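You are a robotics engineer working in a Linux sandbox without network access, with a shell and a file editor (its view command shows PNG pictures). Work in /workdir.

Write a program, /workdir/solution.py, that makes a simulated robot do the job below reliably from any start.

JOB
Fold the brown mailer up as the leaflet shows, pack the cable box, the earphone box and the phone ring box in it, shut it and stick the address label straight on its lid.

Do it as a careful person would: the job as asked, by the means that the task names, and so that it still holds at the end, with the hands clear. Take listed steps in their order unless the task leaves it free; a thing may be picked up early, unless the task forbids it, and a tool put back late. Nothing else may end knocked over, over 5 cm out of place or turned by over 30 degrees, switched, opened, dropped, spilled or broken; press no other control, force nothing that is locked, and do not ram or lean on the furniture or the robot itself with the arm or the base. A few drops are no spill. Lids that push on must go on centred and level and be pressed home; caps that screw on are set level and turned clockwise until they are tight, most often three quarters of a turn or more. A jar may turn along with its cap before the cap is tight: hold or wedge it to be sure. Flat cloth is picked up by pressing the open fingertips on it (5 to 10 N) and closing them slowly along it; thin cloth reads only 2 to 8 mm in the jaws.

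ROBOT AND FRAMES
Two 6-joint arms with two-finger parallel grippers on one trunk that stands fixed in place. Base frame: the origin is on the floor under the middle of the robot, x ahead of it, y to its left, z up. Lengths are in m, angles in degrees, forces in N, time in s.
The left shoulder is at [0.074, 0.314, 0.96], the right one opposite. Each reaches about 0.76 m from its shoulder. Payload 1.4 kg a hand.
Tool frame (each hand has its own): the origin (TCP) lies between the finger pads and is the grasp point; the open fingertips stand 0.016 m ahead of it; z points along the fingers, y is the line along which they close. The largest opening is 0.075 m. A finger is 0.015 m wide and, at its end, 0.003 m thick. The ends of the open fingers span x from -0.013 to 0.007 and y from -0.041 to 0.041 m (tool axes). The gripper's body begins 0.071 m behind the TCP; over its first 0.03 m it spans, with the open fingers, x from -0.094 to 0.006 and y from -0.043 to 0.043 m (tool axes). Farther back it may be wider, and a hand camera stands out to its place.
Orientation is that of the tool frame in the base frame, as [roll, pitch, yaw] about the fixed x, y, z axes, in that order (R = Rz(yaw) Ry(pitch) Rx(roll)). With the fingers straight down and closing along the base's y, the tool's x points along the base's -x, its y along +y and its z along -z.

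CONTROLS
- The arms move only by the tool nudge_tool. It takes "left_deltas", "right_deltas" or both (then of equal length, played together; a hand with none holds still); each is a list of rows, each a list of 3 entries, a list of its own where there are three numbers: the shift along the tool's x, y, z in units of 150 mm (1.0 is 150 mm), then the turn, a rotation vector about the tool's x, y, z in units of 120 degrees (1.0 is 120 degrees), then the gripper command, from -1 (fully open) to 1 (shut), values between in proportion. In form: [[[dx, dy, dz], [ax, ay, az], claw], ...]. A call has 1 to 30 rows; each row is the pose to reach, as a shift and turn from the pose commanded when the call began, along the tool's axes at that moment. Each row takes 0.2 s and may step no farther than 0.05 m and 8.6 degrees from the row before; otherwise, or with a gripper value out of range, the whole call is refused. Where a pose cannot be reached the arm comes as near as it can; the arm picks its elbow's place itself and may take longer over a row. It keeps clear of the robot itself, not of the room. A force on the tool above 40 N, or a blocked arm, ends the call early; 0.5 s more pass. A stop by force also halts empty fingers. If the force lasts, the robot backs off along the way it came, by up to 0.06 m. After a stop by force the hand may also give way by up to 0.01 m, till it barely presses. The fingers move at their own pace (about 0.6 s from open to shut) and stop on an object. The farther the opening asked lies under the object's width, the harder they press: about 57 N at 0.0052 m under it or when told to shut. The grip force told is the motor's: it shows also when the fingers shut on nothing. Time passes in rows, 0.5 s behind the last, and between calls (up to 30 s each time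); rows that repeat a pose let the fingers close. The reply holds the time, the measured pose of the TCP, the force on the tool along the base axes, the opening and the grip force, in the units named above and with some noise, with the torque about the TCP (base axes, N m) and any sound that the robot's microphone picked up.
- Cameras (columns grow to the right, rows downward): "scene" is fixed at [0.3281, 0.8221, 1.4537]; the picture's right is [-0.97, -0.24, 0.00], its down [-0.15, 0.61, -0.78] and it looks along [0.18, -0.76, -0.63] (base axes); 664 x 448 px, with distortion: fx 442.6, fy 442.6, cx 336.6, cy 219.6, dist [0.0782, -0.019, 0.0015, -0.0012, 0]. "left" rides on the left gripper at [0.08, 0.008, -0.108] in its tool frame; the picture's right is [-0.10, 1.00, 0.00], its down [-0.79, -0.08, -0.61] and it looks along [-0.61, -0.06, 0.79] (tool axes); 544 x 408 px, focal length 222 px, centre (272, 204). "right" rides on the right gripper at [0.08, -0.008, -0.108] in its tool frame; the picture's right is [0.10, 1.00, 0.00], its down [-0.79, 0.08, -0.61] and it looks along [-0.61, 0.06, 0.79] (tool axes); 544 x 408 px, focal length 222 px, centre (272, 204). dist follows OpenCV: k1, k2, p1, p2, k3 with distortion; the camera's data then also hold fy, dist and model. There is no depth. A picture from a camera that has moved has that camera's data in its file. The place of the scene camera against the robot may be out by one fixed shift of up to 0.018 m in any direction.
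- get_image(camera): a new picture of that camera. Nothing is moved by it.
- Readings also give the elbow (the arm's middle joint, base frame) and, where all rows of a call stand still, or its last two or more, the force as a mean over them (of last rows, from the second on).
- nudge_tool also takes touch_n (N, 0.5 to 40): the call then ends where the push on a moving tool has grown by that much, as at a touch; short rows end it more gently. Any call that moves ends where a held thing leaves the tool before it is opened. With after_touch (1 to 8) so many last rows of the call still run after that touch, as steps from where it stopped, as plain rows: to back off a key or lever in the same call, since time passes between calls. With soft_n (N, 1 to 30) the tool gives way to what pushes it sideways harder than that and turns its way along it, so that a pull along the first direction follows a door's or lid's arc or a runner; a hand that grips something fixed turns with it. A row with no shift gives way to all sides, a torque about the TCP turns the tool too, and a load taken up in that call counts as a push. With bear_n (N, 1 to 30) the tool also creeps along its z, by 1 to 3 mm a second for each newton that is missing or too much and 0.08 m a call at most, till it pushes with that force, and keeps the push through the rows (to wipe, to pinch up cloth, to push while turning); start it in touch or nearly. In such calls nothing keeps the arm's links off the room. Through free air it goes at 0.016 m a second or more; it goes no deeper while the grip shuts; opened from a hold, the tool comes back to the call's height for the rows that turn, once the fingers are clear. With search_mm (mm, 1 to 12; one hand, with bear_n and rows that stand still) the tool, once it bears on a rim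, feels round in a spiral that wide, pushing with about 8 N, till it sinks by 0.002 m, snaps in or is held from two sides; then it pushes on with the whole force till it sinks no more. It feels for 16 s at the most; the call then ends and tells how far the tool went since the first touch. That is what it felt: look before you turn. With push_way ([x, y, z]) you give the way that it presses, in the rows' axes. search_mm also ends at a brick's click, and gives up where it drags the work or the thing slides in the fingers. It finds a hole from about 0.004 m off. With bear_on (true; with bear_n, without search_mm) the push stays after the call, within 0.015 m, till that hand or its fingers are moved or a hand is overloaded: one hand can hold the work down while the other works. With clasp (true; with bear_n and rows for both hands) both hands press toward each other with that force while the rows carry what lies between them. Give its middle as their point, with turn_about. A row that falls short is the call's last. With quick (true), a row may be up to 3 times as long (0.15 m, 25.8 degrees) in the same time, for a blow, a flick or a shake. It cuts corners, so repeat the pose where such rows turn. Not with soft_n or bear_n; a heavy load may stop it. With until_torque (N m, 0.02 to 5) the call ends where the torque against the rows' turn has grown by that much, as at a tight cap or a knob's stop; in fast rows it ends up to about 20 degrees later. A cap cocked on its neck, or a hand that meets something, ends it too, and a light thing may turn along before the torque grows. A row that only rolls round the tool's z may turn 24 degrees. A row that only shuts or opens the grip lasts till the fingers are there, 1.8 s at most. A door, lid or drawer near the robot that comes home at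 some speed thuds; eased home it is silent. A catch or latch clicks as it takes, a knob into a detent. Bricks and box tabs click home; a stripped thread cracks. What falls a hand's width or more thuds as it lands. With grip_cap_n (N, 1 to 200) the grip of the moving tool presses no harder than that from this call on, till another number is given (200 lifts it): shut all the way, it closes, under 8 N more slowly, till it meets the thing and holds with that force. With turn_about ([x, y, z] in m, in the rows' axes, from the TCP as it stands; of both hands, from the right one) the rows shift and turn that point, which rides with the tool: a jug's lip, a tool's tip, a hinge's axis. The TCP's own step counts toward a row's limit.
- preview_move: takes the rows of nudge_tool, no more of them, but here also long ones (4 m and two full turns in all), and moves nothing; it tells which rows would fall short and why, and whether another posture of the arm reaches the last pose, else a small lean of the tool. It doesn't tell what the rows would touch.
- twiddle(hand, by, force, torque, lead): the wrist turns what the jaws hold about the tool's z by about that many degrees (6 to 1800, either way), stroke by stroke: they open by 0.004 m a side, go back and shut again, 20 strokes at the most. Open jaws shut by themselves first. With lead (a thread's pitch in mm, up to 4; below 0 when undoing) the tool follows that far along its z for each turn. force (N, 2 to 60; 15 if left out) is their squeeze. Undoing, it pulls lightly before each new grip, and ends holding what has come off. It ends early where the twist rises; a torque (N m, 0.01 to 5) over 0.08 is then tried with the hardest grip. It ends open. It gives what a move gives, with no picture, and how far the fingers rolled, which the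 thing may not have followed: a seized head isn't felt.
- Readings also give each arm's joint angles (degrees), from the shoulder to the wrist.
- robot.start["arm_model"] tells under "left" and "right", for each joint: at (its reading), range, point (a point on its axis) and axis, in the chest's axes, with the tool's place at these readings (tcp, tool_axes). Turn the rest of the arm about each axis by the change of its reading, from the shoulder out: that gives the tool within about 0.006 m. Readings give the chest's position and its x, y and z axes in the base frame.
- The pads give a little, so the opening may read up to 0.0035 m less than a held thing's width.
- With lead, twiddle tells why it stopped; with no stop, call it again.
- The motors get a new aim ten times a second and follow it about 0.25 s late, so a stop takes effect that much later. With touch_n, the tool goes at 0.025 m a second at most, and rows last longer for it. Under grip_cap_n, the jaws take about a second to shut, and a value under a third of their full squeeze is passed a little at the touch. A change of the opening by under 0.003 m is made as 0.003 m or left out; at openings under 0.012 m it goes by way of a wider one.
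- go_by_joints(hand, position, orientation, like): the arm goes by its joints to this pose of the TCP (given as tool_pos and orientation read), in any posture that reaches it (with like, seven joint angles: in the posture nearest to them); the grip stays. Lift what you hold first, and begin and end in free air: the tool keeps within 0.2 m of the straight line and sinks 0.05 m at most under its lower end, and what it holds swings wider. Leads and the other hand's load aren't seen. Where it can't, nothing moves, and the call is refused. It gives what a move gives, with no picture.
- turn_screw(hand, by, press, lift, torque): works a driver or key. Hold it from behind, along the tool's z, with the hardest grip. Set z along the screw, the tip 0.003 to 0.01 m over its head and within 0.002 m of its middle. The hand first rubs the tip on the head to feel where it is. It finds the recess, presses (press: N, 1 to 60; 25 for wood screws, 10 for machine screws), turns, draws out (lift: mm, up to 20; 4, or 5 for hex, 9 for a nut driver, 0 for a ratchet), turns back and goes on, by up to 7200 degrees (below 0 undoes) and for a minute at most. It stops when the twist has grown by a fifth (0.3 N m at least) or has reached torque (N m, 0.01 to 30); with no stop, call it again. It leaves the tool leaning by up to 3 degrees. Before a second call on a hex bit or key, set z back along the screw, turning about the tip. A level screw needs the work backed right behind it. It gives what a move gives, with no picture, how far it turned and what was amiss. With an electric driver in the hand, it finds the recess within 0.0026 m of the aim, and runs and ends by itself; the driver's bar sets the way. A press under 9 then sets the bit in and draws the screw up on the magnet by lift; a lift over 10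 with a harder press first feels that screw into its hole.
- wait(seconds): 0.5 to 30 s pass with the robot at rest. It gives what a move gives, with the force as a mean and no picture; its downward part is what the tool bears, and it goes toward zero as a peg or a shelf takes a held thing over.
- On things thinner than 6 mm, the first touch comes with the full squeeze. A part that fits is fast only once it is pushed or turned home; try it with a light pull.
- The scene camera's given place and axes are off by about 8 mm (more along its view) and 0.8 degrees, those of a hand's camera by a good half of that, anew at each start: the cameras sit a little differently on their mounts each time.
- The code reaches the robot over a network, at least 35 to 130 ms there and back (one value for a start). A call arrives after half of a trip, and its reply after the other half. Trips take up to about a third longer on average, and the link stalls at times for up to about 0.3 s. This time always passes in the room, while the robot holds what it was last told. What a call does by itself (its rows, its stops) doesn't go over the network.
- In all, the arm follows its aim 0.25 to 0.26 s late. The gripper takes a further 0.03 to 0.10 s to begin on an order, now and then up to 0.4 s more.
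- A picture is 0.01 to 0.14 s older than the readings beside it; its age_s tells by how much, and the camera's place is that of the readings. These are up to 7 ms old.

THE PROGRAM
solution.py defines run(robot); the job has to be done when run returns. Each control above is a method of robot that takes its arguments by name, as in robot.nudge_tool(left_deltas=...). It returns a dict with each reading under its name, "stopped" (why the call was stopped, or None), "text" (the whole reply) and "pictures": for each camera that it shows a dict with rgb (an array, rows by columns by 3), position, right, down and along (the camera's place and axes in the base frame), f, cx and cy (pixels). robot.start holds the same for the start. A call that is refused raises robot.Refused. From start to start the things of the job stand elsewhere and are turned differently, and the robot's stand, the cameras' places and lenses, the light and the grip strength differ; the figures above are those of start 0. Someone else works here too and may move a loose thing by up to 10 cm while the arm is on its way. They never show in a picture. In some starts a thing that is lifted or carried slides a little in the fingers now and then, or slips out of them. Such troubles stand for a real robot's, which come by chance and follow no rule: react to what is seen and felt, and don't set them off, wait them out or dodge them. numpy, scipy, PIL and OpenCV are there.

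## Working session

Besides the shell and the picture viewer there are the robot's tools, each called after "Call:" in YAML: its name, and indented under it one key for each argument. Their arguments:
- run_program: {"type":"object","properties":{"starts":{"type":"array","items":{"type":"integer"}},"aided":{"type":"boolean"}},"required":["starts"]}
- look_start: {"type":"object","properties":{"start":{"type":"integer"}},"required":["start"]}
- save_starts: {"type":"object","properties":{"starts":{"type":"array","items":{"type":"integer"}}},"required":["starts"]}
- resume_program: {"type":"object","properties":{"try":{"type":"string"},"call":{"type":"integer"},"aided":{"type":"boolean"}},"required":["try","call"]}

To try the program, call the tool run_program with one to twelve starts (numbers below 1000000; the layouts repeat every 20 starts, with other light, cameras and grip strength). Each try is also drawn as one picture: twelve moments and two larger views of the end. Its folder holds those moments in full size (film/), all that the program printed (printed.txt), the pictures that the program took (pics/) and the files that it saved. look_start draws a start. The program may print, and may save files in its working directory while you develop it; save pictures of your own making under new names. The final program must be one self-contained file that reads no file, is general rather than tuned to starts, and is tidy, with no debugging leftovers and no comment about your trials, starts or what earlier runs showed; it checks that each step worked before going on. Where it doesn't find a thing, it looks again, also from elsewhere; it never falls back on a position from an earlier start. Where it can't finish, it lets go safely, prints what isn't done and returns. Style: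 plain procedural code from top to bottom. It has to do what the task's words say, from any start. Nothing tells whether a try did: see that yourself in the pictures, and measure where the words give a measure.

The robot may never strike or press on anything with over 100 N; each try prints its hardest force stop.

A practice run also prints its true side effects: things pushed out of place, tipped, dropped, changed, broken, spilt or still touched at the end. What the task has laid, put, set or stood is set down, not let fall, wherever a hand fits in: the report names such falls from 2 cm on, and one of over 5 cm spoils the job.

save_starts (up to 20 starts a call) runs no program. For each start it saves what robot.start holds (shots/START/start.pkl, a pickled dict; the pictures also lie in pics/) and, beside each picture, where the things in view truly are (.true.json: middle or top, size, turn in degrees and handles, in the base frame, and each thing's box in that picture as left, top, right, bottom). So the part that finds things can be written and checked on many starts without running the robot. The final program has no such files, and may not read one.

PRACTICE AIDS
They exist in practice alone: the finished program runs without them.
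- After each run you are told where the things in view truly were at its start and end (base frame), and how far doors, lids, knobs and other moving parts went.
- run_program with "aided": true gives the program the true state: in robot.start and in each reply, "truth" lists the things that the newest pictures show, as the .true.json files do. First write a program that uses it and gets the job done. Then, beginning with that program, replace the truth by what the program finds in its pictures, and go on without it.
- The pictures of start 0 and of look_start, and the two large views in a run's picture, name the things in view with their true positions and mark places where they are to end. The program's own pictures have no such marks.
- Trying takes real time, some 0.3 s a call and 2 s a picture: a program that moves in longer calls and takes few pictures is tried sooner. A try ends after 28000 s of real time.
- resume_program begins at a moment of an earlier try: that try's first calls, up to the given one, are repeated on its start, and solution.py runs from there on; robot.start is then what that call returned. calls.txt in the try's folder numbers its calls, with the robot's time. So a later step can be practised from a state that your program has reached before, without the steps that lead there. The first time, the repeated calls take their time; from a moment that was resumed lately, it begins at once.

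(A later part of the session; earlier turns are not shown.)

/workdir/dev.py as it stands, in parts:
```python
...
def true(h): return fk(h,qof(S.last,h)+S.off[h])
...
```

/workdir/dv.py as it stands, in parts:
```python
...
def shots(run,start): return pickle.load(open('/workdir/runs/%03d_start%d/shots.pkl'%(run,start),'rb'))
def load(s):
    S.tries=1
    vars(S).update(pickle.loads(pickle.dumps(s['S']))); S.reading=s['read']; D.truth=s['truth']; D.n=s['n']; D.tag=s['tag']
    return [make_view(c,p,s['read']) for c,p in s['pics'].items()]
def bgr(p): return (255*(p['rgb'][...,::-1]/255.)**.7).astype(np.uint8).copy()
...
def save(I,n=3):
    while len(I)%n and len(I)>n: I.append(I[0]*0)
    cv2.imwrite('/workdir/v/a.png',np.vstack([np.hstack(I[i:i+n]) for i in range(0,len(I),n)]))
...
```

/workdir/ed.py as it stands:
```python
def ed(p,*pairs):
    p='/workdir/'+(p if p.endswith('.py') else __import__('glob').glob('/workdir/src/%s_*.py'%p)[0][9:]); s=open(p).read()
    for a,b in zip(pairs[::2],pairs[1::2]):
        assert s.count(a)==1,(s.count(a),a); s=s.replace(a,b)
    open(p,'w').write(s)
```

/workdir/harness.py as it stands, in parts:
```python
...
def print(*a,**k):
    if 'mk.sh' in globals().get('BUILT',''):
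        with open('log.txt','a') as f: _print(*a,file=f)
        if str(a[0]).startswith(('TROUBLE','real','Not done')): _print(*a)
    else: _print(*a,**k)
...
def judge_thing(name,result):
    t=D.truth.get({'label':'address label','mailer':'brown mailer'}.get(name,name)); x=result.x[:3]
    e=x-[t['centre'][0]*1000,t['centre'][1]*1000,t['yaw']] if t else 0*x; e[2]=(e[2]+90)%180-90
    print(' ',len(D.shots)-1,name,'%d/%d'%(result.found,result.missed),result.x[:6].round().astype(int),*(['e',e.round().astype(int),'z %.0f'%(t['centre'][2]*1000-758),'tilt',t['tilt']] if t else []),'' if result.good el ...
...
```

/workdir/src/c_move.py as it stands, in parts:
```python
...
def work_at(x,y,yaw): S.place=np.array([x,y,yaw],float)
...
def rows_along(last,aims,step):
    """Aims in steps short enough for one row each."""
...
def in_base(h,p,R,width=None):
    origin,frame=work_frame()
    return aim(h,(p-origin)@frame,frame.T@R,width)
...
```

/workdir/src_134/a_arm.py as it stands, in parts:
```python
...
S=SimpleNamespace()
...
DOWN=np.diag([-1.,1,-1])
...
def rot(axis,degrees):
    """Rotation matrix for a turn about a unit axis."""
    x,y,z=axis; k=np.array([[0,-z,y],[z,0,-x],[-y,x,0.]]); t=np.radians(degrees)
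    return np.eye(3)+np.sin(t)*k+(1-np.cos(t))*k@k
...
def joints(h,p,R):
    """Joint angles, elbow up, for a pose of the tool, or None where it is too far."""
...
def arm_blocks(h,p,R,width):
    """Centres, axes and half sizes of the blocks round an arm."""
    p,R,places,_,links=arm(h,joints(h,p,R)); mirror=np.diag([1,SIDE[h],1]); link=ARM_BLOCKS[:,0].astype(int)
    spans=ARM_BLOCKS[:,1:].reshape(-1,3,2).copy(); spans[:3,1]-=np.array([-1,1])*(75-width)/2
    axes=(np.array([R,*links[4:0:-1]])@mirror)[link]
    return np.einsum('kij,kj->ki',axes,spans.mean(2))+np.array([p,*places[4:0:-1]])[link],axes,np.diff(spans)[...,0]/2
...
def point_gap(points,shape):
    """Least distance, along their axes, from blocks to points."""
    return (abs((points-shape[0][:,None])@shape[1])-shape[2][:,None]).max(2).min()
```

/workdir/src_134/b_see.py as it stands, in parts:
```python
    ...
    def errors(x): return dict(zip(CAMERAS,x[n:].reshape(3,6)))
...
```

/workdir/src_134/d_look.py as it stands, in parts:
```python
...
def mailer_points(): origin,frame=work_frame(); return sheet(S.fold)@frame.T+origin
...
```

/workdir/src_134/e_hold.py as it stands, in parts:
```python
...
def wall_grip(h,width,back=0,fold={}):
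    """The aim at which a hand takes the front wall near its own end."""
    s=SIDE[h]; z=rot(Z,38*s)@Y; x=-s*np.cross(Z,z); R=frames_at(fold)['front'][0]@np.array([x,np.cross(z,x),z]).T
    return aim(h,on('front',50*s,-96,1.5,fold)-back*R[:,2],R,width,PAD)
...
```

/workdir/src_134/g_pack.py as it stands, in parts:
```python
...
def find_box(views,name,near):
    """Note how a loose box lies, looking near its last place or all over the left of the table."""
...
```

```bash
cd /workdir; cp snap/final_d.py solution.py; for k in 618 501; do cut -c1-150 runs/138_start$k/printed.txt | grep -v "snag\|heard\|pinch" ; done | grep "==\|joints\|sync\|try\|stop\|TROUBLE\|roll_side\|put back"
```

```text
== 0 calibrate call 1 t 1
   by joints left [ 2.8 -1.4 -0.4] [-1.5, -4.7, 0.0, 104.6, 79.9, 90.0, -31.5] t 4
   by joints right [ 0.2 -0.9 -2. ] [-1.9, -4.7, 0.0, 105.1, 80.0, 90.3, -31.6] t 5
== 1 survey call 32 t 21
== 2 square_up call 50 t 28
== 3 lift_flap call 85 t 62
== 4 push_flap call 122 t 100
== 5 fold_back call 144 t 134
== 6 fold_front call 168 t 172
== 7 press_walls call 195 t 203
== 8 fold_ears left call 233 t 269
== 9 crease_side left call 339 t 354
== 10 roll_side left call 355 t 378
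   stop stopped in row 9 (left hand): the held thing left the tool; the comman
roll_side, try 1: forced.
   by joints left [-0.3  1.  -1.5] [-4.3, -4.0, 0.0, 104.2, 85.8, 90.8, -31.6] t 410
   by joints right [-0.  -0.  -0.8] [2.2, -6.0, 0.0, 105.2, 76.5, 90.6, -34.3] t 411
   sync [-0. -1.  2.] [-0. -0.  1.]
  40 roll_side 102/5 [412 -70 -93] e [ -1 -17  -3] front=88(+1) 
   stop stopped in row 2 (left hand): the held thing left the tool; the comman
  41 roll_side 79/2 [412 -71 -93] e [ -1 -18  -4] lbe=90(+2) lo=90(+1) lt=80(+6) li=100(-3) 
  42 roll_side 109/3 [409 -68 -92] e [  0 -19  -4] lt=90(-1) li=90(+9) 
== 11 fold_ears right call 457 t 482
   by joints right [-0.4  0.6 -1. ] [2.4, -5.9, 0.0, 105.3, 76.5, 90.5, -34.1] t 496
== 12 crease_side right call 577 t 577
== 13 roll_side right call 593 t 601
roll_side, try 1: forced.
   by joints left [ 0.  -0.4 -0.6] [-4.6, -4.5, 0.0, 104.8, 85.7, 90.3, -32.6] t 630
   by joints right [-0.5 -0.8 -0.2] [2.7, -5.9, 0.0, 105.4, 76.2, 91.7, -33.7] t 631
   sync [-0.  1.  1.] [0. 1. 0.]
  57 roll_side 88/3 [372  84 -86] e [ 10 -17  -4] rbe=91(-81) 
   stop stopped in row 2 (right hand): the held thing left the tool; the comma
   stop stopped in row 2 (right hand): the held thing left the tool; the comma
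  58 roll_side 77/6 [372  84 -86] e [ 11 -17  -4] rbe=90(+0) ro=90(+1) rt=80(+4) ri=99(-5) 
  59 roll_side 109/3 [370  81 -87] e [ 10 -16  -4] rt=86(+2) ri=94(+2) 
== 14 ready_box call 687 t 700
   by joints right [ 0.2  1.  -2.3] [2.1, -5.5, 0.0, 105.0, 76.3, 90.8, -33.8] t 703
   by joints left [-0.1 -0.9 -1.3] [-4.4, -4.5, 0.0, 104.8, 85.3, 89.9, -32.3] t 714
   by joints right [1.5 1.2 0.3] [2.4, -5.6, 0.0, 105.0, 76.5, 91.2, -33.8] t 715
== 15 pack cable box call 711 t 718
== 16 pack earphone box call 751 t 748
== 17 pack phone ring box call 805 t 800
== 18 end call 843 t 831
== 0 calibrate call 1 t 1
   by joints left [ 0.   0.7 -1.1] [-1.9, -5.4, 0.0, 105.5, 79.6, 90.1, -32.0] t 4
   by joints right [ 2.2 -0.9 -0.3] [-2.0, -4.8, 0.0, 104.7, 79.8, 90.0, -31.8] t 4
== 1 survey call 32 t 21
== 2 square_up call 50 t 28
== 3 lift_flap call 85 t 70
== 4 push_flap call 120 t 110
== 5 fold_back call 142 t 143
== 6 fold_front call 166 t 181
== 7 press_walls call 193 t 211
== 8 fold_ears left call 231 t 278
== 9 crease_side left call 337 t 363
crease_side, try 1: the left side did not come up.
   sync [-4.  1.  3.] [ 1. -1.  1.]
   put back [434. -78. -94.] [ 392.  -90. -100.]
== 10 roll_side left call 414 t 452
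   stop stopped in row 7 (left hand): the held thing left the tool; the comman
roll_side, try 1: forced.
   by joints left [-0.   1.2 -1.5] [-2.5, -4.9, 0.0, 105.5, 81.6, 89.3, -34.0] t 484
   by joints right [-0.1  0.8 -0.9] [-0.2, -5.1, 0.0, 105.0, 80.2, 90.5, -29.3] t 484
   sync [-1. -1.  2.] [-1. -1.  1.]
  48 roll_side 133/4 [406 -79 -95] e [ 6 -4 -1] front=88(+0) lfe=89(+1) 
   stop stopped in row 2 (left hand): the held thing left the tool; the comman
  49 roll_side 86/2 [406 -80 -96] e [ 7 -6  0] lbe=90(+0) lo=90(+2) lt=80(+4) li=99(-2) 
  50 roll_side 104/5 [404 -78 -95] e [ 6 -6 -1] lt=87(-5) li=92(-10) 
== 11 fold_ears right call 520 t 563
   by joints right [ 0.2  1.3 -0.9] [-0.1, -5.5, 0.0, 105.4, 80.0, 90.8, -28.7] t 576
== 12 crease_side right call 638 t 659
== 13 roll_side right call 654 t 683
  61 roll_side 166/3 [387 146 -90] e [ 8 -6  0] rfe=103(+1) 
   stop stopped in row 9 (right hand): the held thing left the tool; the comma
roll_side, try 1: forced.
   by joints left [-0.7 -0.2 -0.7] [-2.8, -5.6, 0.0, 106.1, 81.6, 88.6, -34.9] t 714
   by joints right [ 0.2 -0.7 -1.4] [-0.2, -4.9, 0.0, 105.0, 80.0, 91.5, -28.3] t 715
   sync [0. 0. 1.] [-1.  1.  1.]
roll_side, try 2: left hand would fall short: row 1, 2 (row 1: joint 4 at its end (1 is at the shoulder); short by 0.005 m and 1.0 degrees; another po
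   sync [-3.  2.  1.] [-2.  1.  0.]
   put back [ 398.  122. -100.] [385. 140. -90.]
roll_side, try 3: left hand would fall short: row 9, 10 (row 9: joint 4 at its end (1 is at the shoulder); short by 0.011 m and 3.0 degrees; no clear 
   sync [-2.  1. -2.] [-2. -0. -0.]
   put back [ 398.  122. -100.] [385. 140. -90.]
roll_side, try 4: left hand would fall short: row 9, 10, 11 (row 9: joint 4 at its end (1 is at the shoulder); short by 0.009 m and 3.0 degrees; no cl
   sync [-2.  1. -1.] [-1. -0.  1.]
   put back [ 398.  122. -100.] [385. 140. -90.]
roll_side, try 5: left hand would fall short: row 10 (row 10: joint 4 at its end (1 is at the shoulder); short by 0.006 m and 2.0 degrees; no clear po
TROUBLE 13 roll_side did not work ['attempt']
   sync [-1.  1. -0.] [-0. -1.  1.]
```

```bash
cd /workdir; cat > k31.py <<'E'
from dv import *
I=[]
sh=shots(138,501)
for i in(63,64):
    s=sh[i]; views=load(s); I+=[cv2.resize(bgr(v.picture),(544,408)) for v in views]
    print(i,s['tag'],S.place,{k:round(v) for k,v in S.fold.items()},S.reading['left_joint angles'],S.errors['left'])
views=load(sh[63]); h='left'
for place in[(386,146,-90),(398,122,-100),(385,140,-100),(385,100,-90),(385,60,-90),(385,0,-90),(392,-80,-95)]:
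    work_at(*place); S.fold['front']=89
    a=in_base(h,(270,330,984),rot(Z,-30)@DOWN,50); rows=rows_along(a,[wall_grip(h,50,70),wall_grip(h,50,0)],25)
    print(place,'q4',[round(joints(h,*r.command)[3]) for r in rows[-7:]],'gap',[round(point_gap(mailer_points(),arm_blocks(h,*r.pose,50))) for r in rows])
sh=shots(138,618); s=sh[68]; views=load(s); I+=[cv2.resize(bgr(v.picture),(544,408)) for v in views]; print(S.loose,S.tray)
save(I,3)
E
OMP_NUM_THREADS=1 python3 k31.py; grep -n "^  6[34]" runs/138_start501/printed.txt; grep -n "take_wall" runs/138_start501/trace.txt | tail -5
```

```text
63 look [394.8 139.6 -90.5] {'rock': 0, 'roll': 0, 'up': 0, 'front': 90, 'back': 87, 'lid': 0, 'flap': 0, 'left back ear': 90, 'left front ear': 90, 'left outer': 90, 'left top': 84, 'left inner': 95, 'left wing': -2, 'right back ear': 106, 'right front ear': 104, 'right outer': 18, 'right top': -2, 'right inner': 5, 'right wing': -1} [-2.9, -5.6, 0.0, 106.1, 81.4, 88.6, -34.9] [ 0.9  0.3 -0.8 -1.6  1.1  2.8]
64 look<take_wall<steady [394.1 138.6 -90. ] {'rock': 0, 'roll': 0, 'up': 0, 'front': 121, 'back': 88, 'lid': 2, 'flap': 1, 'left back ear': 90, 'left front ear': 90, 'left outer': 90, 'left top': 84, 'left inner': 95, 'left wing': 2, 'right back ear': 109, 'right front ear': 97, 'right outer': 52, 'right top': 53, 'right inner': 37, 'right wing': 1} [-0.9, 47.8, 0.0, 78.9, 85.8, 51.1, -92.8] [ 0.7  0.1 -0.8 -1.6  0.8  3. ]
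(386, 146, -90) q4 [54, 51, 48, 46, 39, 32, 25] gap [103, 91, 79, 70, 59, 47, 50, 52, 42, 24, 8, -5, -10]
(398, 122, -100) q4 [56, 55, 54, 54, 47, 41, 34] gap [137, 122, 106, 89, 74, 59, 56, 55, 57, 41, 24, 8, -5, -10]
(385, 140, -100) q4 [58, 56, 56, 56, 49, 42, 36] gap [120, 107, 94, 80, 66, 55, 50, 51, 55, 40, 24, 8, -5, -10]
(385, 100, -90) q4 [50, 46, 42, 38, 31, 24, 17] gap [125, 112, 96, 82, 67, 54, 47, 53, 45, 24, 8, -5, -10]
(385, 60, -90) q4 [47, 42, 37, 32, 25, 19, 13] gap [141, 129, 108, 95, 78, 63, 48, 51, 47, 24, 8, -5, -10]
(385, 0, -90) q4 [40, 34, 29, 24, 19, 13, 8] gap [161, 157, 145, 127, 103, 90, 75, 61, 50, 53, 46, 24, 8, -5, -10]
(392, -80, -95) q4 [36, 32, 28, 25, 21, 16, 13] gap [202, 191, 175, 166, 159, 140, 118, 91, 75, 70, 56, 59, 46, 24, 8, -5, -10]
{'earphone box': array([418.1, 320.6, 177.3,   3.7,  -0. ,  -0. ]), 'phone ring box': array([421.3, 241.7,   8.9,   3.4,   0. ,   0. ])} [423.6 322.9  91.9  -0.8]
89:  63  162/4 [386 146 -90] e [ 8 -7  0] front=89(+31) back=91(-2) ri=35(+2) 
90:  64 take_wall 109/19 [389 127 -98] e [10 -8  0] tilt=10(-8) rfe=90(+8) 
178:460 take_wall:629 l [-398 -183  234] F[0 1 0] w31.2 r [ 43 -62  38] F[0 0 0] w2.3
206:522 take_wall:628 l [-87 -51  87] F[1 1 0] w50.3 r [ 43 -52  38] F[0 1 3] w2.3
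207:527 take_wall:629 l [-44 -54  37] F[-1 -1  1] w50.3 r [ 43 -52  38] F[-1  0  2] w2.3
208:529 take_wall:629 l [-44 -51  38] F[-1  0  0] w2.7 r [ 43 -52  38] F[0 0 2] w2.3
277:693 take_wall:628 l [-85  -8  80] F[ 1 -2  0] w49.5 r [ 469 -120  234] F[-1  0 -1] w33.9
```

View /workdir/v/a.png

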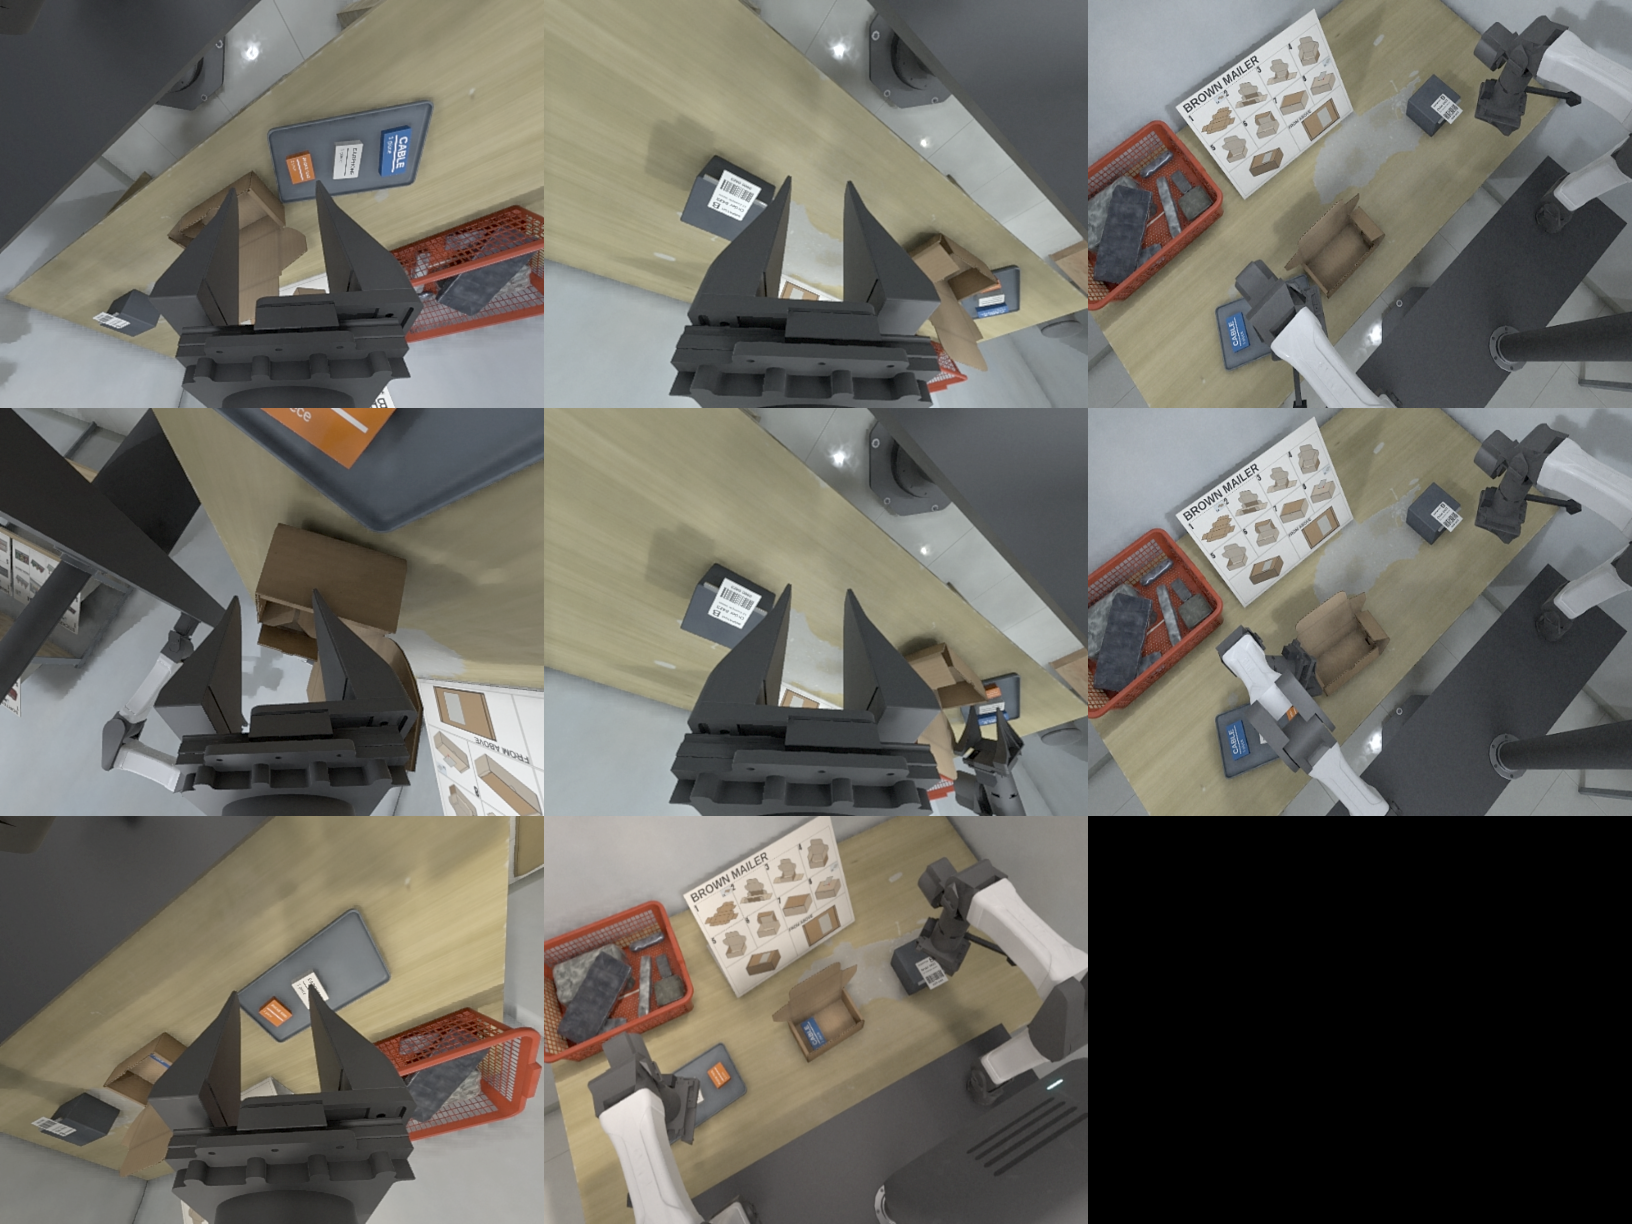

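```bash
cd /workdir; cat src/h_lid.py; grep -n "S.locked" src/*.py | cut -c1-140
```

```text
"## Lid"
def on_lid_edge(h,z=1.5,spot=152): return on('lid',61*SIDE[h],spot,z),hand(90*SIDE[h],65)
def ready_lid():
    """Stand the box where its lid can be worked from both sides."""
    def hardest():
        aims=[('right',aim('right',(20,70,200),hand(90,45),60,fingertip(1,60)))]
        for h,s in SIDE.items():
            p,R=on_lid_edge(h); aims+=[(h,aim(h,p-90*R[:,2],R,50)),(h,aim(h,p,hand(90*s,72),60))]
        return aims
    shift_box(clear_place((385,400),range(30,80,10),(-90,-100,-80),{},hardest))
def hold_lid(h):
    if h in S.grips: return
    s=SIDE[h]; p,R=on_lid_edge(h); go(h,aim(h,(200*s,20,140),hand(60*s,40),50),aim(h,p-88*R[:,2],R)); look()
    p,R=on_lid_edge(h); go(h,aim(h,p,R),step=15); go(h,*[aim(h,p,R,0)]*3)
    require(1.2<opening(h)<6,'the lid is not between the fingers'); note_grip(h,'lid')
def swing(h,name,finger,tip,angle,end,push,most,stride,lean=0):
    """Fold a panel of the lid; the push follows how far the finger trails or slips, and the other hand pushes back."""
    parent,point,axis,_=PANELS[name]; hinge,axis=on(parent,*point),frames_at({})[parent][0]@axis
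    o=OTHER[h]; hold,hold_axes=where(o); reached,slip=angle,0; origin,frame=work_frame()
    for _ in range(20):
        angle=min(angle+stride,max(reached+2*stride,angle),end); normal=frames_at({name:angle})[name][0][:,2]
        outward=push*(lean+np.sin(np.radians(max(angle-reached-stride,0))))+.15*slip
        goal=finger(angle,push,drag=outward*np.cross(normal,axis)); p=(goal.pose[0]+goal.pose[1]@tip-origin)@frame; force=-.7*push*normal*[1,1,0]
        move({h:[goal],o:[aim(o,hold,hold_axes,force=force,moment=np.cross(p-hold,force))]},step=12)
        (now,axes),(other,other_axes)=where(h,tip),where(o)
        wanted,got=np.cross(axis,p-hinge),np.cross(axis,hold+hold_axes@other_axes.T@(now-other)-hinge)
        lag=np.arctan2(np.cross(got,wanted)@axis,wanted@got); reached=angle-np.degrees(lag); slip=np.linalg.norm(wanted)-np.linalg.norm(got)
        push=np.clip(push+(.6 if lag>0 else .1)*lag*np.linalg.norm(wanted)**3/(wanted@compliance(h,p,axes,tip)@wanted),0,most)
        if angle==end and reached>end-15: break
    return aim(o,hold,hold_axes)
def fold_flap():
    """Break the flap's crease with a short, hard stroke, and then swing the flap over."""
    h,R,tip='right',hand(90,45),fingertip(1,60); hold_lid('left')
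    def finger(a,push,away=0,drag=0): return touch(h,'flap',(20,spot),{'flap':a},R,push,60,tip,away,drag)
    go(h,aim(h,(180,20,170),hand(60,30),60,tip),aim(h,(160,78,195),R,60,tip)); look()
    for end,spot,push in[(42,246,10)]*int(S.fold['flap']<8)+[(102,244,5),(102,243,3)]:
        angle=S.fold['flap']
        if angle>55: break
        go(h,aim(h,(160,78,195),R,60,tip),finger(angle,0,16)); go(h,finger(angle+8,2),step=12); calm=swing(h,'flap',finger,tip,angle+8,end,push,16,17,.18); rest(5)
        p=where(h,tip)[0]; move({h:[aim(h,p+step,R,60,tip) for step in((0,0,0),(25,0,22),(80,0,36))],'left':[calm]},step=12)
        go(h,aim(h,(160,50,200),R,60,tip),step=25); look({'flap':.6*end})
    require(S.fold['flap']>42,'the flap does not stay folded')
def let_go(h):
    """Release whatever part of the mailer the hand holds."""
    if h not in S.grips or S.grips[h][0]=='front': return free_wall(h)
    del S.grips[h]; s,name=SIDE[h],h+' wing'; p,R=where(h); axes=frames_at({})['lid'][0]
    if S.fold[name]<120: go(h,*[aim(h,p,R,40)]*2,aim(h,p-88*R[:,2],R),step=20)
    else: go(h,*[aim(h,p,R,25)]*2,aim(h,p+axes@[15*s,4,10],R,60),aim(h,p+axes@[72*s,42,10],R),step=10); S.fold[name]=103
def fold_wing(h):
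    """Swing a wing round and pinch it against the lid; the hand keeps that hold."""
    s,name=SIDE[h],h+' wing'; tip=fingertip(s,60)
    (hold_lid if S.fold[OTHER[h]+' wing']<40 or OTHER[h] in S.grips else take_wall)(OTHER[h]); let_go(h)
    def R(a): return hand(90*s,np.interp(a,(40,120),(52,70)))
    def finger(a,push,away=0,drag=0): return touch(h,name,(112*s,158),{name:a},R(a),push,60,tip,away,drag)
    go(h,aim(h,(170*s,75,135),R(0),60,tip)); look(); angle=S.fold[name]
    go(h,finger(angle,0,12)); calm=swing(h,name,finger,tip,angle,135,3.5,10,23); p,axes=on_lid_edge(h,3,164 if h=='left' else 152)
    move({h:[aim(h,p-s*width/6*X,axes,width) for width in(45,30,30,18,18,0,0,0)],OTHER[h]:[calm]},step=10)
    require(3.2<opening(h)<8,'the %s is not pinched against the lid'%name); S.fold[name]=175; note_grip(h,'lid'); look()
def tuck_lid():
    """Bring the lid down with the wings inside the walls, and push the flap in behind the front wall."""
    h,o='left','right'; let_go(o); p,R=where(h); hinge=on('lid',0,109.3); angle=S.fold['lid']; pusher=hand(58,62)
    def lid(a,push=0):
        turn=rot(X,a-angle); q=hinge+turn@(p-hinge); force=-.8*push*Y
        moment=min(a/20,1)*250*X+np.cross(hinge-q,-5*Z)*X+np.cross(on('flap',0,240,fold={'lid':a,'flap':112})-q,force)
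        return aim(h,q,turn@R,force=force-5*Z,moment=moment)
    def flap(a,bend,push,away=0): return touch(o,'flap',(0,np.interp(a,(52,67),(246,234))),{'lid':a,'flap':bend},pusher,push,away=away)
    def margins(place):
        work_at(*place)
        return [slack(h,*goal.command) for goal in(lid(51),lid(67),lid(67,6.5))]
    start=S.place; goal=np.array(best([(max(405,start[0]),start[1],yaw) for yaw in range(-122,-80,3)],margins)); S.box_place=goal; path=[]
    for a in(5,15,25,35,44,51): work_at(*start+(goal-start)*a/51); path.append(lid(a))
    go(h,*path,step=10); S.fold['lid']=51; go(o,aim(o,(150,-80,140),hand(70,40),0),aim(o,(35,-85,125),pusher)); go(o,flap(51,S.fold['flap'],0,10),step=12)
    for a,bend,push in((51,75,2),(51,88,4.5),(51,100,5.5),(51,110,6),(52,120,6),(56,120,6),(60,120,6.5),(64,118,6.5),(67,115,6.5)):
        move({h:[lid(a,push)],o:[flap(a,bend,push)]},step=6)
    move({h:[lid(67)],o:[flap(67,100,0,14)]},step=6); go(o,aim(o,(20,-60,125),hand(65,55)),step=12); look({'lid':67,'flap':102},{'flap':64})
    require(S.fold['flap']>82,'the flap is not behind the front wall')
def shut_lid():
    h,o,R='right','left',hand(70,45)
    def lid(a,push,away=0,drag=0): return touch(h,'lid',(5,190),{'lid':a},R,push,away=away,drag=drag)
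    if o in S.grips:
        tuck_lid(); go(h,lid(S.fold['lid'],0,20),lid(S.fold['lid'],3.5,drag=X),step=12)
        p,axes=where(o); p=p-8*frames_at({})['lid'][0][:,2]; del S.grips[o]; S.fold['left wing']=103
        go(o,*[aim(o,p,axes,30)]*2,aim(o,p-25*axes[:,2],axes),aim(o,(-115,-5,98),rot(X,50)@hand(-90,55)),step=8); go(o,aim(o,(-170,-5,120),hand(-80,35)))
        look({'lid':72,'flap':100},{'lid':52,'flap':60})
    else: go(h,aim(h,(120,-20,170),R,0),lid(S.fold['lid'],0,20))
    require(S.fold['lid']>60 and S.fold['flap']>80,'the flap is not behind the front wall')
    for a,push in((74,4),(80,4.5),(86,5),(90,7),(90,12)): go(h,lid(max(a,S.fold['lid']),push),step=6)
    rest(3); go(h,lid(90,0),aim(h,where(h)[0]+[30,0,80],R),step=10); rest(5); look({'lid':90,'flap':90},{'lid':70},{'lid':52,'flap':60})
    require(is_shut(),'the lid does not stay shut')
"## Label"
LABEL=(56,78,1)
"# The fingers' place on the label, and the label's place on the lid."
LABEL_GRIP=np.array([6,-30,0])
LABEL_SPOT=np.array([15,2,61])
def flat_grip(tilt,roll=0):
    """Orientation of a hand that pinches a level sheet from the front right; a roll raises its camera."""
    z=rot(Z,130)@rot(Y,tilt)@X; x=unit(np.cross(Z,z))
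    return np.array([x,np.cross(z,x),z]).T@rot(Z,roll)
def has_label(): return opening('right')>.04
def take_label():
    h,back='right',rot(Z,-50)@X; found=locate('label',h,find_label).x; p=LABEL_GRIP+77*Z
    for _ in range(3):
        work_at(*found[:3]); go(h,aim(h,p+45*back+70*Z,hand(40,25),50,PAD),step=35)
        result=find_block(pictures(h,'scene'),label_mask,LABEL,74,around(found[0],108,9),around(found[1],108,9),around(-90,30,15),found)
        dbg(judge_thing('label',result))
        require(passable(result),'the label was not seen from close by'); adopt(result); moved=np.linalg.norm(result.x-found)>12; found=result.x
        if not moved: break
    def margins(slant): return room(h,aim(h,p+34*back,flat_grip(*slant),50,PAD),50)[:2]+[42-slant[0]-slant[1]/2]
    work_at(*found[:3]); R=flat_grip(*best(itertools.product((22,26,30,34),(0,10,20)),margins))
    go(h,aim(h,p+38*back+10*Z,R,50,PAD),step=35); trim=settle(h,p+34*back,R,50,PAD)
    go(h,aim(h,p+trim,R,50,PAD),step=10); go(h,*[aim(h,p+trim,R,width,PAD) for width in(30,15,0,0)])
    way=[aim(h,p+up,R,0,PAD) for up in(0*Z,12*Z,(0,-15,35),(0,-30,80))]; go(h,way[1],step=4); go(h,*way[2:],step=12)
    require(has_label(),'the label is not between the fingers'); S.way_back[h]=way[::-1]
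def lay_label():
    """Bring the label down on the lid, hold it there with the other hand and draw the fingers out."""
    h,o,finger='right','left',hand(-90,43); p=LABEL_SPOT+LABEL_GRIP; flat=flat_grip(0)
    def margins(tilt): return [min(room(h,aim(h,p+step,rot(Z,-5)@flat_grip(tilt),0,PAD),14)[:2]) for step in((0,0,6),(0,0,55),(80,-5,70))]+[112-3*tilt]
    tilt=best(range(14,34,2),margins)
    move({h:[aim(h,p+step,flat_grip(tilt),0,PAD) for step in((110,0,110),(0,0,55))],o:[aim(o,(-110,10,130),finger,0)]}); look()
    require(has_label(),'the label slipped out'); middle,axes=held_block(h,pictures('scene'),label_mask,LABEL,PAD-LABEL_GRIP@flat,flat.T)
    "# From so far away, only a clear turn in the fingers can be told. A slanting label also turns as it falls flat."
    if angle_between(axes,flat.T)<5: axes=flat.T
    turn=rot(Z,-tilt**2/130)@(flat@axes).T; R,back=turn@flat_grip(tilt),turn@rot(Z,-50)@X; p=LABEL_SPOT+turn@flat@(PAD-middle)
    dbg(print('   tilt',tilt))
    for height in(30,21,14,8): trim=settle(h,p+height*Z-back*(height-8)/8,R,0,PAD)
    spot=LABEL_SPOT+[-12,20,0]; p=p+trim+14*Z; go(o,aim(o,spot+15*Z,finger),step=25); go(o,aim(o,spot,finger,force=-6*Z),step=4)
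    S.way_back.clear(); S.labelled=True; go(h,*[aim(h,p,R,14,PAD)]*2); go(h,aim(h,p+32*back+3*Z,R,14,PAD),step=4)
    go(h,aim(h,p+32*back+[60,20,50],R,14,PAD),step=20); go(o,aim(o,spot+12*Z,finger),step=8)
def stick_label():
    o,finger,home='left',hand(-90,43),S.place
    if not S.labelled:
        try:
            if not(S.way_back and has_label()): S.way_back.clear(); take_label()
        finally: work_at(*home)
        lay_label()
    for x,y in((15,25),(15,0),(-15,-5),(-15,-28),(15,-28)):
        spot=LABEL_SPOT+[x,y,0]; go(o,aim(o,spot+12*Z,finger,0),step=20); go(o,aim(o,spot,finger,force=-5*Z),aim(o,spot+12*Z,finger),step=6)
    park('right'); go(o,aim(o,(-60,0,140),finger),step=25); look(); origin,frame=work_frame(); wanted=np.r_[(origin+frame@LABEL_SPOT)[:2],S.place[2],59]
    result=fit_thing(pictures(*CAMERAS),label_mask,block_shape(*LABEL),standing,wanted,[5,5,5,1],(18,10,6))
    dbg(print('   label off',(result.x-wanted).round(),result.found,result.missed))
    require(passable(result) and(abs(result.x-wanted)<(15,15,8,5)).all(),'the label does not lie straight on the lid')
    require(is_shut(),'the lid does not stay shut'); park(*HANDS)
src/d_look.py:47:    adopt(result); work_at(*result.x[:3]); S.fold=dict(zip(FOLDS,result.x[3:]))|{'roll':0,'up':0}|S.locked
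src/e_hold.py:45:        if not S.grips and not S.locked: S.fold['front']=S.stirred['front']=55
src/f_walls.py:241:    require(stands,'the %s side wall did not lock'%h); S.locked|=locked
```

```bash
cd /workdir; grep -h "small flat parcel\|parcel" shots/*/*/*.true.json shots/*/*.true.json 2>/dev/null | head -3; python3 - <<'E'
import glob,json,numpy as np
for d in sorted(glob.glob('/workdir/shots/*'),key=lambda d:int(d.split('/')[-1]) if d.split('/')[-1].isdigit() else 0)[:20]:
    T={}
    for f in glob.glob(d+'/**/*.true.json',recursive=True):
        j=json.load(open(f)); j=j if isinstance(j,list) else j.get('things',j)
        for t in j: T[t['name']]=t
    c=lambda n:np.array(T[n].get('centre',T[n].get('middle')))[:2]*1000 if n in T else None
    print(d.split('/')[-1],c('picking tray'),[(n,c(n).round().tolist(),T[n].get('size')) for n in T if 'parcel' in n or 'basket' in n or 'crate' in n])
E
```

```text
0 None []
1 [406. 381.] []
2 [408. 349.] []
3 [457. 272.] []
4 [321. 303.] []
5 [429. 361.] []
6 None []
7 None []
8 None []
9 None []
10 None []
11 None []
12 None []
13 [400. 320.] []
14 None []
15 [311. 217.] []
16 [494. 314.] []
17 [453. 378.] []
18 None []
19 [410. 419.] []
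```

```bash
cd /workdir; python3 - <<'E'
from ed import ed
ed('g',"""    \"\"\"Note how a loose box lies, looking near its last place or all over the left of the table.\"\"\"""",
"""    \"\"\"Note how a loose box lies, looking near its last place or all round the tray; a poor fit counts only where it is expected.\"\"\"""",
"else[range(190,700,9),range(-60,620,9)]","else[np.arange(190,S.tray[0]+190,9),range(-60,620,9)]",
"""*known,*[last[:4]]*near)
        result.x,result.good=np.r_[result.x,0,0],result.good or result.found>max(11,result.missed)""",
"""*known,last[:4])
        expected=name in S.lifted or np.linalg.norm(result.x[:2]-last[:2])<25
        result.x,result.good=np.r_[result.x,0,0],result.good or expected and result.found>max(11,result.missed)""")
ed('f',"S.locked|=locked","S.locked|=locked|{'front':90}")
ed('e',"    lean=max(69-S.fold['front']-S.fold['rock'],0);","    S.fold['front']=min(S.fold['front'],92); lean=max(69-S.fold['front']-S.fold['rock'],0);")
E
cat > k32.py <<'E'
from dv import *
for run,start in((138,618),(134,209),(133,209)):
    sh=shots(run,start)
    for i,s in enumerate(sh):
        if s['tag'].startswith(('locate<pick','grasp')):
            views=load(s); near=s['tag'].startswith('grasp'); print(run,i,'near' if near else 'far ',S.lifted)
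            for name in list(S.loose): t=time.time(); r=find_box(views,name,near); judge_thing(name,r)
E
OMP_NUM_THREADS=1 timeout 550 python3 k32.py | cut -c1-130
```

```text
138 62 far  set()
  -1 cable box 30/0 [406 399   6   4   0   0] e [ 23 -16  -3] z 4 tilt 0 
  -1 earphone box 19/0 [414 321 180   4   0   0] e [ 23 -17  -1] z 4 tilt 0 
  -1 phone ring box 45/0 [420 242   9   4   0   0] e [ 21 -18  -3] z 4 tilt 0 
138 63 near set()
  -1 cable box 28/0 [415 398   5   4   0   0] e [ 32 -17  -4] z 4 tilt 0 
  -1 earphone box 39/5 [418 321 177   4   0   0] e [ 27 -17  -4] z 4 tilt 0 
  -1 phone ring box 44/0 [421 242   9   3   0   0] e [ 22 -18  -3] z 4 tilt 0 
138 68 far  {'cable box'}
  -1 earphone box 16/0 [416 319 177   4   0   0] e [ 25 -19  -4] z 4 tilt 0 
  -1 phone ring box 45/0 [421 241   9   3   0   0] e [ 22 -19  -3] z 4 tilt 0 
138 69 far  {'cable box'}
  -1 earphone box 28/0 [418 319 179   5   0   0] e [ 27 -19  -2] z 4 tilt 0 
  -1 phone ring box 27/0 [421 242   8   5   0   0] e [ 22 -18  -4] z 4 tilt 0 
138 70 near {'cable box'}
  -1 earphone box 24/0 [417 322 178   5   0   0] e [ 26 -16  -3] z 4 tilt 0 
  -1 phone ring box 21/0 [420 243   9   5   0   0] e [ 21 -17  -3] z 4 tilt 0 
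138 75 far  {'earphone box', 'cable box'}
  -1 phone ring box 45/0 [421 241   9   4   0   0] e [ 22 -19  -3] z 4 tilt 0 
138 76 near {'earphone box', 'cable box'}
  -1 phone ring box 22/0 [420 239   9   4   0   0] e [ 21 -21  -3] z 4 tilt 0 
134 0 far  set()
  -1 cable box 45/0 [390 190   4   5   0   0] e [-4 -2 -1] z 4 tilt 0 
  -1 earphone box 45/0 [388 269 177   4   0   0] e [-4 -1  0] z 4 tilt 0 
  -1 phone ring box 44/0 [386 347   7   4   0   0] e [-4 -1 -1] z 4 tilt 0 
134 1 near set()
  -1 cable box 28/0 [391 190   4   5   0   0] e [-3 -2 -1] z 4 tilt 0 
  -1 earphone box 18/6 [391 270 176   4   0   0] e [-1  0 -1] z 4 tilt 0 
  -1 phone ring box 17/0 [388 348   7   5   0   0] e [-2  0 -1] z 4 tilt 0 
134 8 far  {'cable box'}
  -1 cable box 28/0 [ 399   50 -188    4    0    0] e [-6 -3  1] z 0 tilt 0 
  -1 earphone box 48/0 [388 268 176   5   0   0] e [-4 -2 -1] z 4 tilt 0 
  -1 phone ring box 39/0 [386 347   8   5   0   0] e [-4 -1  0] z 4 tilt 0 
134 13 far  {'cable box'}
  -1 cable box 33/0 [ 389   72 -188    4    0    0] e [-7 -3  1] z 0 tilt 0 
  -1 earphone box 48/0 [388 268 177   5   0   0] e [-4 -2  0] z 4 tilt 0 
  -1 phone ring box 39/0 [386 346   8   5   0   0] e [-4 -2  0] z 4 tilt 0 
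134 14 near {'cable box'}
  -1 cable box 34/0 [ 394   73 -189    0    0    0] e [-2 -2  0] z 0 tilt 0 
  -1 earphone box 3/0 [390 268 178   5   0   0] e [-2 -2  1] z 4 tilt 0 BAD
  -1 phone ring box 0/0 [386 347   7   5   0   0] e [-4 -1 -1] z 4 tilt 0 BAD
134 21 far  {'cable box'}
  -1 cable box 37/1 [ 379  102 -188    4    0    0] e [-7 -4  0] z 0 tilt 0 
  -1 earphone box 48/0 [388 268 177   5   0   0] e [-4 -2  0] z 4 tilt 0 
  -1 phone ring box 41/0 [386 346   8   5   0   0] e [-4 -2  0] z 4 tilt 0 
134 22 near {'cable box'}
  -1 cable box 34/0 [ 383  103 -189    0    0    0] e [-3 -3 -1] z 0 tilt 0 
  -1 earphone box 12/0 [390 269 176   5   0   0] e [-2 -1 -1] z 4 tilt 0 
  -1 phone ring box 0/0 [386 346   7   5   0   0] e [-4 -2 -1] z 4 tilt 0 BAD
134 27 far  {'cable box'}
  -1 earphone box 48/0 [388 267 177   5   0   0] e [-4 -3  0] z 4 tilt 0 
  -1 phone ring box 41/0 [386 346   8   5   0   0] e [-4 -2  0] z 4 tilt 0 
134 28 near {'cable box'}
  -1 earphone box 32/6 [387 267 178   6   0   0] e [-5 -3  1] z 4 tilt 0 
  -1 phone ring box 16/0 [384 342   8   5   0   0] e [-6 -6  0] z 4 tilt 0 
134 35 far  {'earphone box', 'cable box'}
  -1 earphone box 38/1 [386 104 -69   4   0   0] e [-6 -5 -1] z 0 tilt 180 
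  -1 phone ring box 41/0 [386 346   7   5   0   0] e [-4 -2 -1] z 4 tilt 0 
134 36 near {'earphone box', 'cable box'}
  -1 earphone box 27/6 [387 104 -69   1   0   0] e [-5 -5 -1] z 0 tilt 180 
  -1 phone ring box 0/0 [386 346   7   5   0   0] e [-4 -2 -1] z 4 tilt 0 BAD
134 41 far  {'earphone box', 'cable box'}
  -1 earphone box 48/0 [ 390  179 -179    5    0    0] e [-4 -3  0] z 4 tilt 180 
  -1 phone ring box 41/0 [386 346   7   5   0   0] e [-4 -3 -1] z 4 tilt 0 
134 42 near {'earphone box', 'cable box'}
  -1 earphone box 38/0 [ 390  178 -179    6    0    0] e [-4 -4  0] z 4 tilt 180 
  -1 phone ring box 12/0 [386 347   7   5   0   0] e [-4 -2 -1] z 4 tilt 0 
134 49 far  {'earphone box', 'cable box'}
  -1 earphone box 48/0 [ 391  194 -162    5    0    0] e [-5 -4  0] z 4 tilt 180 
  -1 phone ring box 42/0 [386 346   7   5   0   0] e [-4 -3 -1] z 4 tilt 0 
134 50 near {'earphone box', 'cable box'}
  -1 earphone box 11/0 [ 390  282 -162    4    0    0] e [-4 -6 -1] z 4 tilt 180 
  -1 phone ring box 2/0 [386 316 -78   4   0   0] e [ -4 -33 -86] z 4 tilt 0 BAD
134 51 near {'earphone box', 'cable box'}
  -1 earphone box 34/4 [ 390  285 -161    5    0    0] e [-4 -3  0] z 4 tilt 180 
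  -1 phone ring box 23/0 [386 343   7   5   0   0] e [-4 -6 -1] z 4 tilt 0 
134 56 far  {'earphone box', 'cable box'}
  -1 phone ring box 41/0 [387 346   7   5   0   0] e [-3 -3 -1] z 4 tilt 0 
134 57 near {'earphone box', 'cable box'}
  -1 phone ring box 32/0 [386 347   7   5   0   0] e [-4 -2 -1] z 4 tilt 0 
134 64 far  {'earphone box', 'cable box', 'phone ring box'}
  -1 phone ring box 32/0 [ 414   79 -105    1    0    0] e [-5 -5 -1] z 0 tilt 180 
134 65 near {'earphone box', 'cable box', 'phone ring box'}
  -1 phone ring box 22/0 [ 416   79 -105    1    0    0] e [-3 -5 -1] z 0 tilt 180 
134 72 far  {'earphone box', 'cable box', 'phone ring box'}
  -1 phone ring box 29/0 [ 388   86 -105    4    0    0] e [-6 -6  0] z 0 tilt 180 
134 73 near {'earphone box', 'cable box', 'phone ring box'}
  -1 phone ring box 22/0 [ 392   86 -105    1    0    0] e [-2 -6  0] z 0 tilt 180 
133 1 near set()
  -1 cable box 27/0 [392 191   4   5   0   0] e [-2 -1 -1] z 4 tilt 0 
  -1 earphone box 18/6 [391 270 176   4   0   0] e [-1  0 -1] z 4 tilt 0 
  -1 phone ring box 17/0 [388 349   7   5   0   0] e [-2  1 -1] z 4 tilt 0 
133 9 near {'cable box'}
  -1 cable box 44/1 [403  52 -15   1   0   0] e [-6 -3  1] z 0 tilt 0 
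  -1 earphone box 24/0 [390 267 176   5   0   0] e [-2 -3 -1] z 4 tilt 0 
  -1 phone ring box 21/1 [390 347   8   4   0   0] e [ 0 -1  0] z 4 tilt 0 
133 10 near {'earphone box', 'cable box'}
  -1 cable box 52/4 [403  51 -14   1   0   0] e [-6 -4  2] z 0 tilt 0 
  -1 earphone box 36/0 [387 185 180   6   0   0] e [-5 -3 -1] z 4 tilt 0 
  -1 phone ring box 13/0 [387 347   7   4   0   0] e [-3 -1 -1] z 4 tilt 0 
133 11 near {'earphone box', 'cable box'}
  -1 cable box 51/5 [403  51 -15   1   0   0] e [-6 -4  1] z 0 tilt 0 
  -1 earphone box 36/0 [390 184 181   6   0   0] e [-5 -3  0] z 4 tilt 0 
  -1 phone ring box 14/0 [387 347   8   4   0   0] e [-3 -1  0] z 4 tilt 0 
133 12 near {'earphone box', 'cable box'}
  -1 cable box 51/5 [403  51 -15   1   0   0] e [-6 -4  1] z 0 tilt 0 
  -1 earphone box 36/0 [392 185 181   5   0   0] e [-6 -3  0] z 4 tilt 0 
  -1 phone ring box 14/0 [387 347   7   4   0   0] e [-3 -1 -1] z 4 tilt 0 
133 20 near {'earphone box', 'cable box'}
  -1 cable box 52/4 [403  50 -15   1   0   0] e [-6 -5  1] z 0 tilt 0 
  -1 earphone box 36/0 [394 184 182   5   0   0] e [-4 -4  0] z 4 tilt 0 
  -1 phone ring box 14/0 [387 346   7   5   0   0] e [-3 -2 -1] z 4 tilt 0 
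133 21 near {'earphone box', 'cable box'}
  -1 cable box 51/5 [404  50 -15   1   0   0] e [-5 -5  1] z 0 tilt 0 
  -1 earphone box 36/0 [392 185 181   5   0   0] e [-5 -3 -1] z 4 tilt 0 
  -1 phone ring box 14/0 [387 346   7   5   0   0] e [-3 -2 -1] z 4 tilt 0 
133 22 near {'earphone box', 'cable box'}
  -1 cable box 51/5 [403  50 -15   1   0   0] e [-6 -5  1] z 0 tilt 0 
  -1 earphone box 36/0 [394 185 182   5   0   0] e [-4 -3  0] z 4 tilt 0 
  -1 phone ring box 14/0 [387 346   7   5   0   0] e [-3 -2 -1] z 4 tilt 0 
133 23 near {'earphone box', 'cable box'}
  -1 cable box 52/4 [404  50 -15   1   0   0] e [-5 -5  1] z 0 tilt 0 
  -1 earphone box 36/0 [393 185 181   5   0   0] e [-5 -4 -1] z 4 tilt 0 
  -1 phone ring box 14/0 [387 346   7   5   0   0] e [-3 -2 -1] z 4 tilt 0 
133 31 near {'earphone box', 'cable box'}
  -1 cable box 52/4 [403  50 -15   1   0   0] e [-6 -5  1] z 0 tilt 0 
  -1 earphone box 36/0 [393 184 182   5   0   0] e [-4 -4  0] z 4 tilt 0 
  -1 phone ring box 13/0 [387 346   7   4   0   0] e [-3 -2 -1] z 4 tilt 0 
133 32 near {'earphone box', 'cable box'}
  -1 cable box 52/4 [404  50 -15   1   0   0] e [-5 -5  1] z 0 tilt 0 
  -1 earphone box 36/0 [393 183 181   5   0   0] e [-4 -4  0] z 4 tilt 0 
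  -1 phone ring box 14/0 [387 346   7   4   0   0] e [-3 -2 -1] z 4 tilt 0 
133 33 near {'earphone box', 'cable box'}
  -1 cable box 51/5 [404  50 -15   1   0   0] e [-5 -5  1] z 0 tilt 0 
  -1 earphone box 36/0 [392 185 181   5   0   0] e [-5 -4  0] z 4 tilt 0 
  -1 phone ring box 14/0 [387 346   7   4   0   0] e [-3 -2 -1] z 4 tilt 0 
133 34 near {'earphone box', 'cable box'}
  -1 cable box 51/5 [404  50 -15   1   0   0] e [-5 -5  1] z 0 tilt 0 
  -1 earphone box 36/0 [393 184 181   5   0   0] e [-5 -4  0] z 4 tilt 0 
  -1 phone ring box 14/0 [387 345   7   4   0   0] e [-3 -3 -1] z 4 tilt 0 
133 42 near {'earphone box', 'cable box'}
  -1 cable box 51/5 [404  49 -15   1   0   0] e [-5 -6  1] z 0 tilt 0 
  -1 earphone box 36/0 [392 182 181   5   0   0] e [-5 -5  0] z 4 tilt 0 
  -1 phone ring box 14/0 [387 345   7   4   0   0] e [-3 -3 -1] z 4 tilt 0 
133 43 near {'earphone box', 'cable box'}
  -1 cable box 51/5 [404  49 -15   1   0   0] e [-5 -6  1] z 0 tilt 0 
  -1 earphone box 36/0 [394 184 181   5   0   0] e [-4 -4 -1] z 4 tilt 0 
  -1 phone ring box 14/0 [387 345   7   4   0   0] e [-3 -3 -1] z 4 tilt 0 
133 44 near {'earphone box', 'cable box'}
  -1 cable box 51/5 [404  49 -15   1   0   0] e [-5 -6  1] z 0 tilt 0 
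  -1 earphone box 36/0 [393 181 182   5   0   0] e [-4 -5  0] z 4 tilt 0 
  -1 phone ring box 14/0 [387 345   7   4   0   0] e [-3 -3 -1] z 4 tilt 0 
133 45 near {'earphone box', 'cable box'}
  -1 cable box 51/5 [404  49 -15   1   0   0] e [-5 -6  1] z 0 tilt 0 
  -1 earphone box 36/0 [393 182 181   5   0   0] e [-4 -5 -1] z 4 tilt 0 
  -1 phone ring box 14/0 [387 345   8   4   0   0] e [-3 -3  0] z 4 tilt 0 
```

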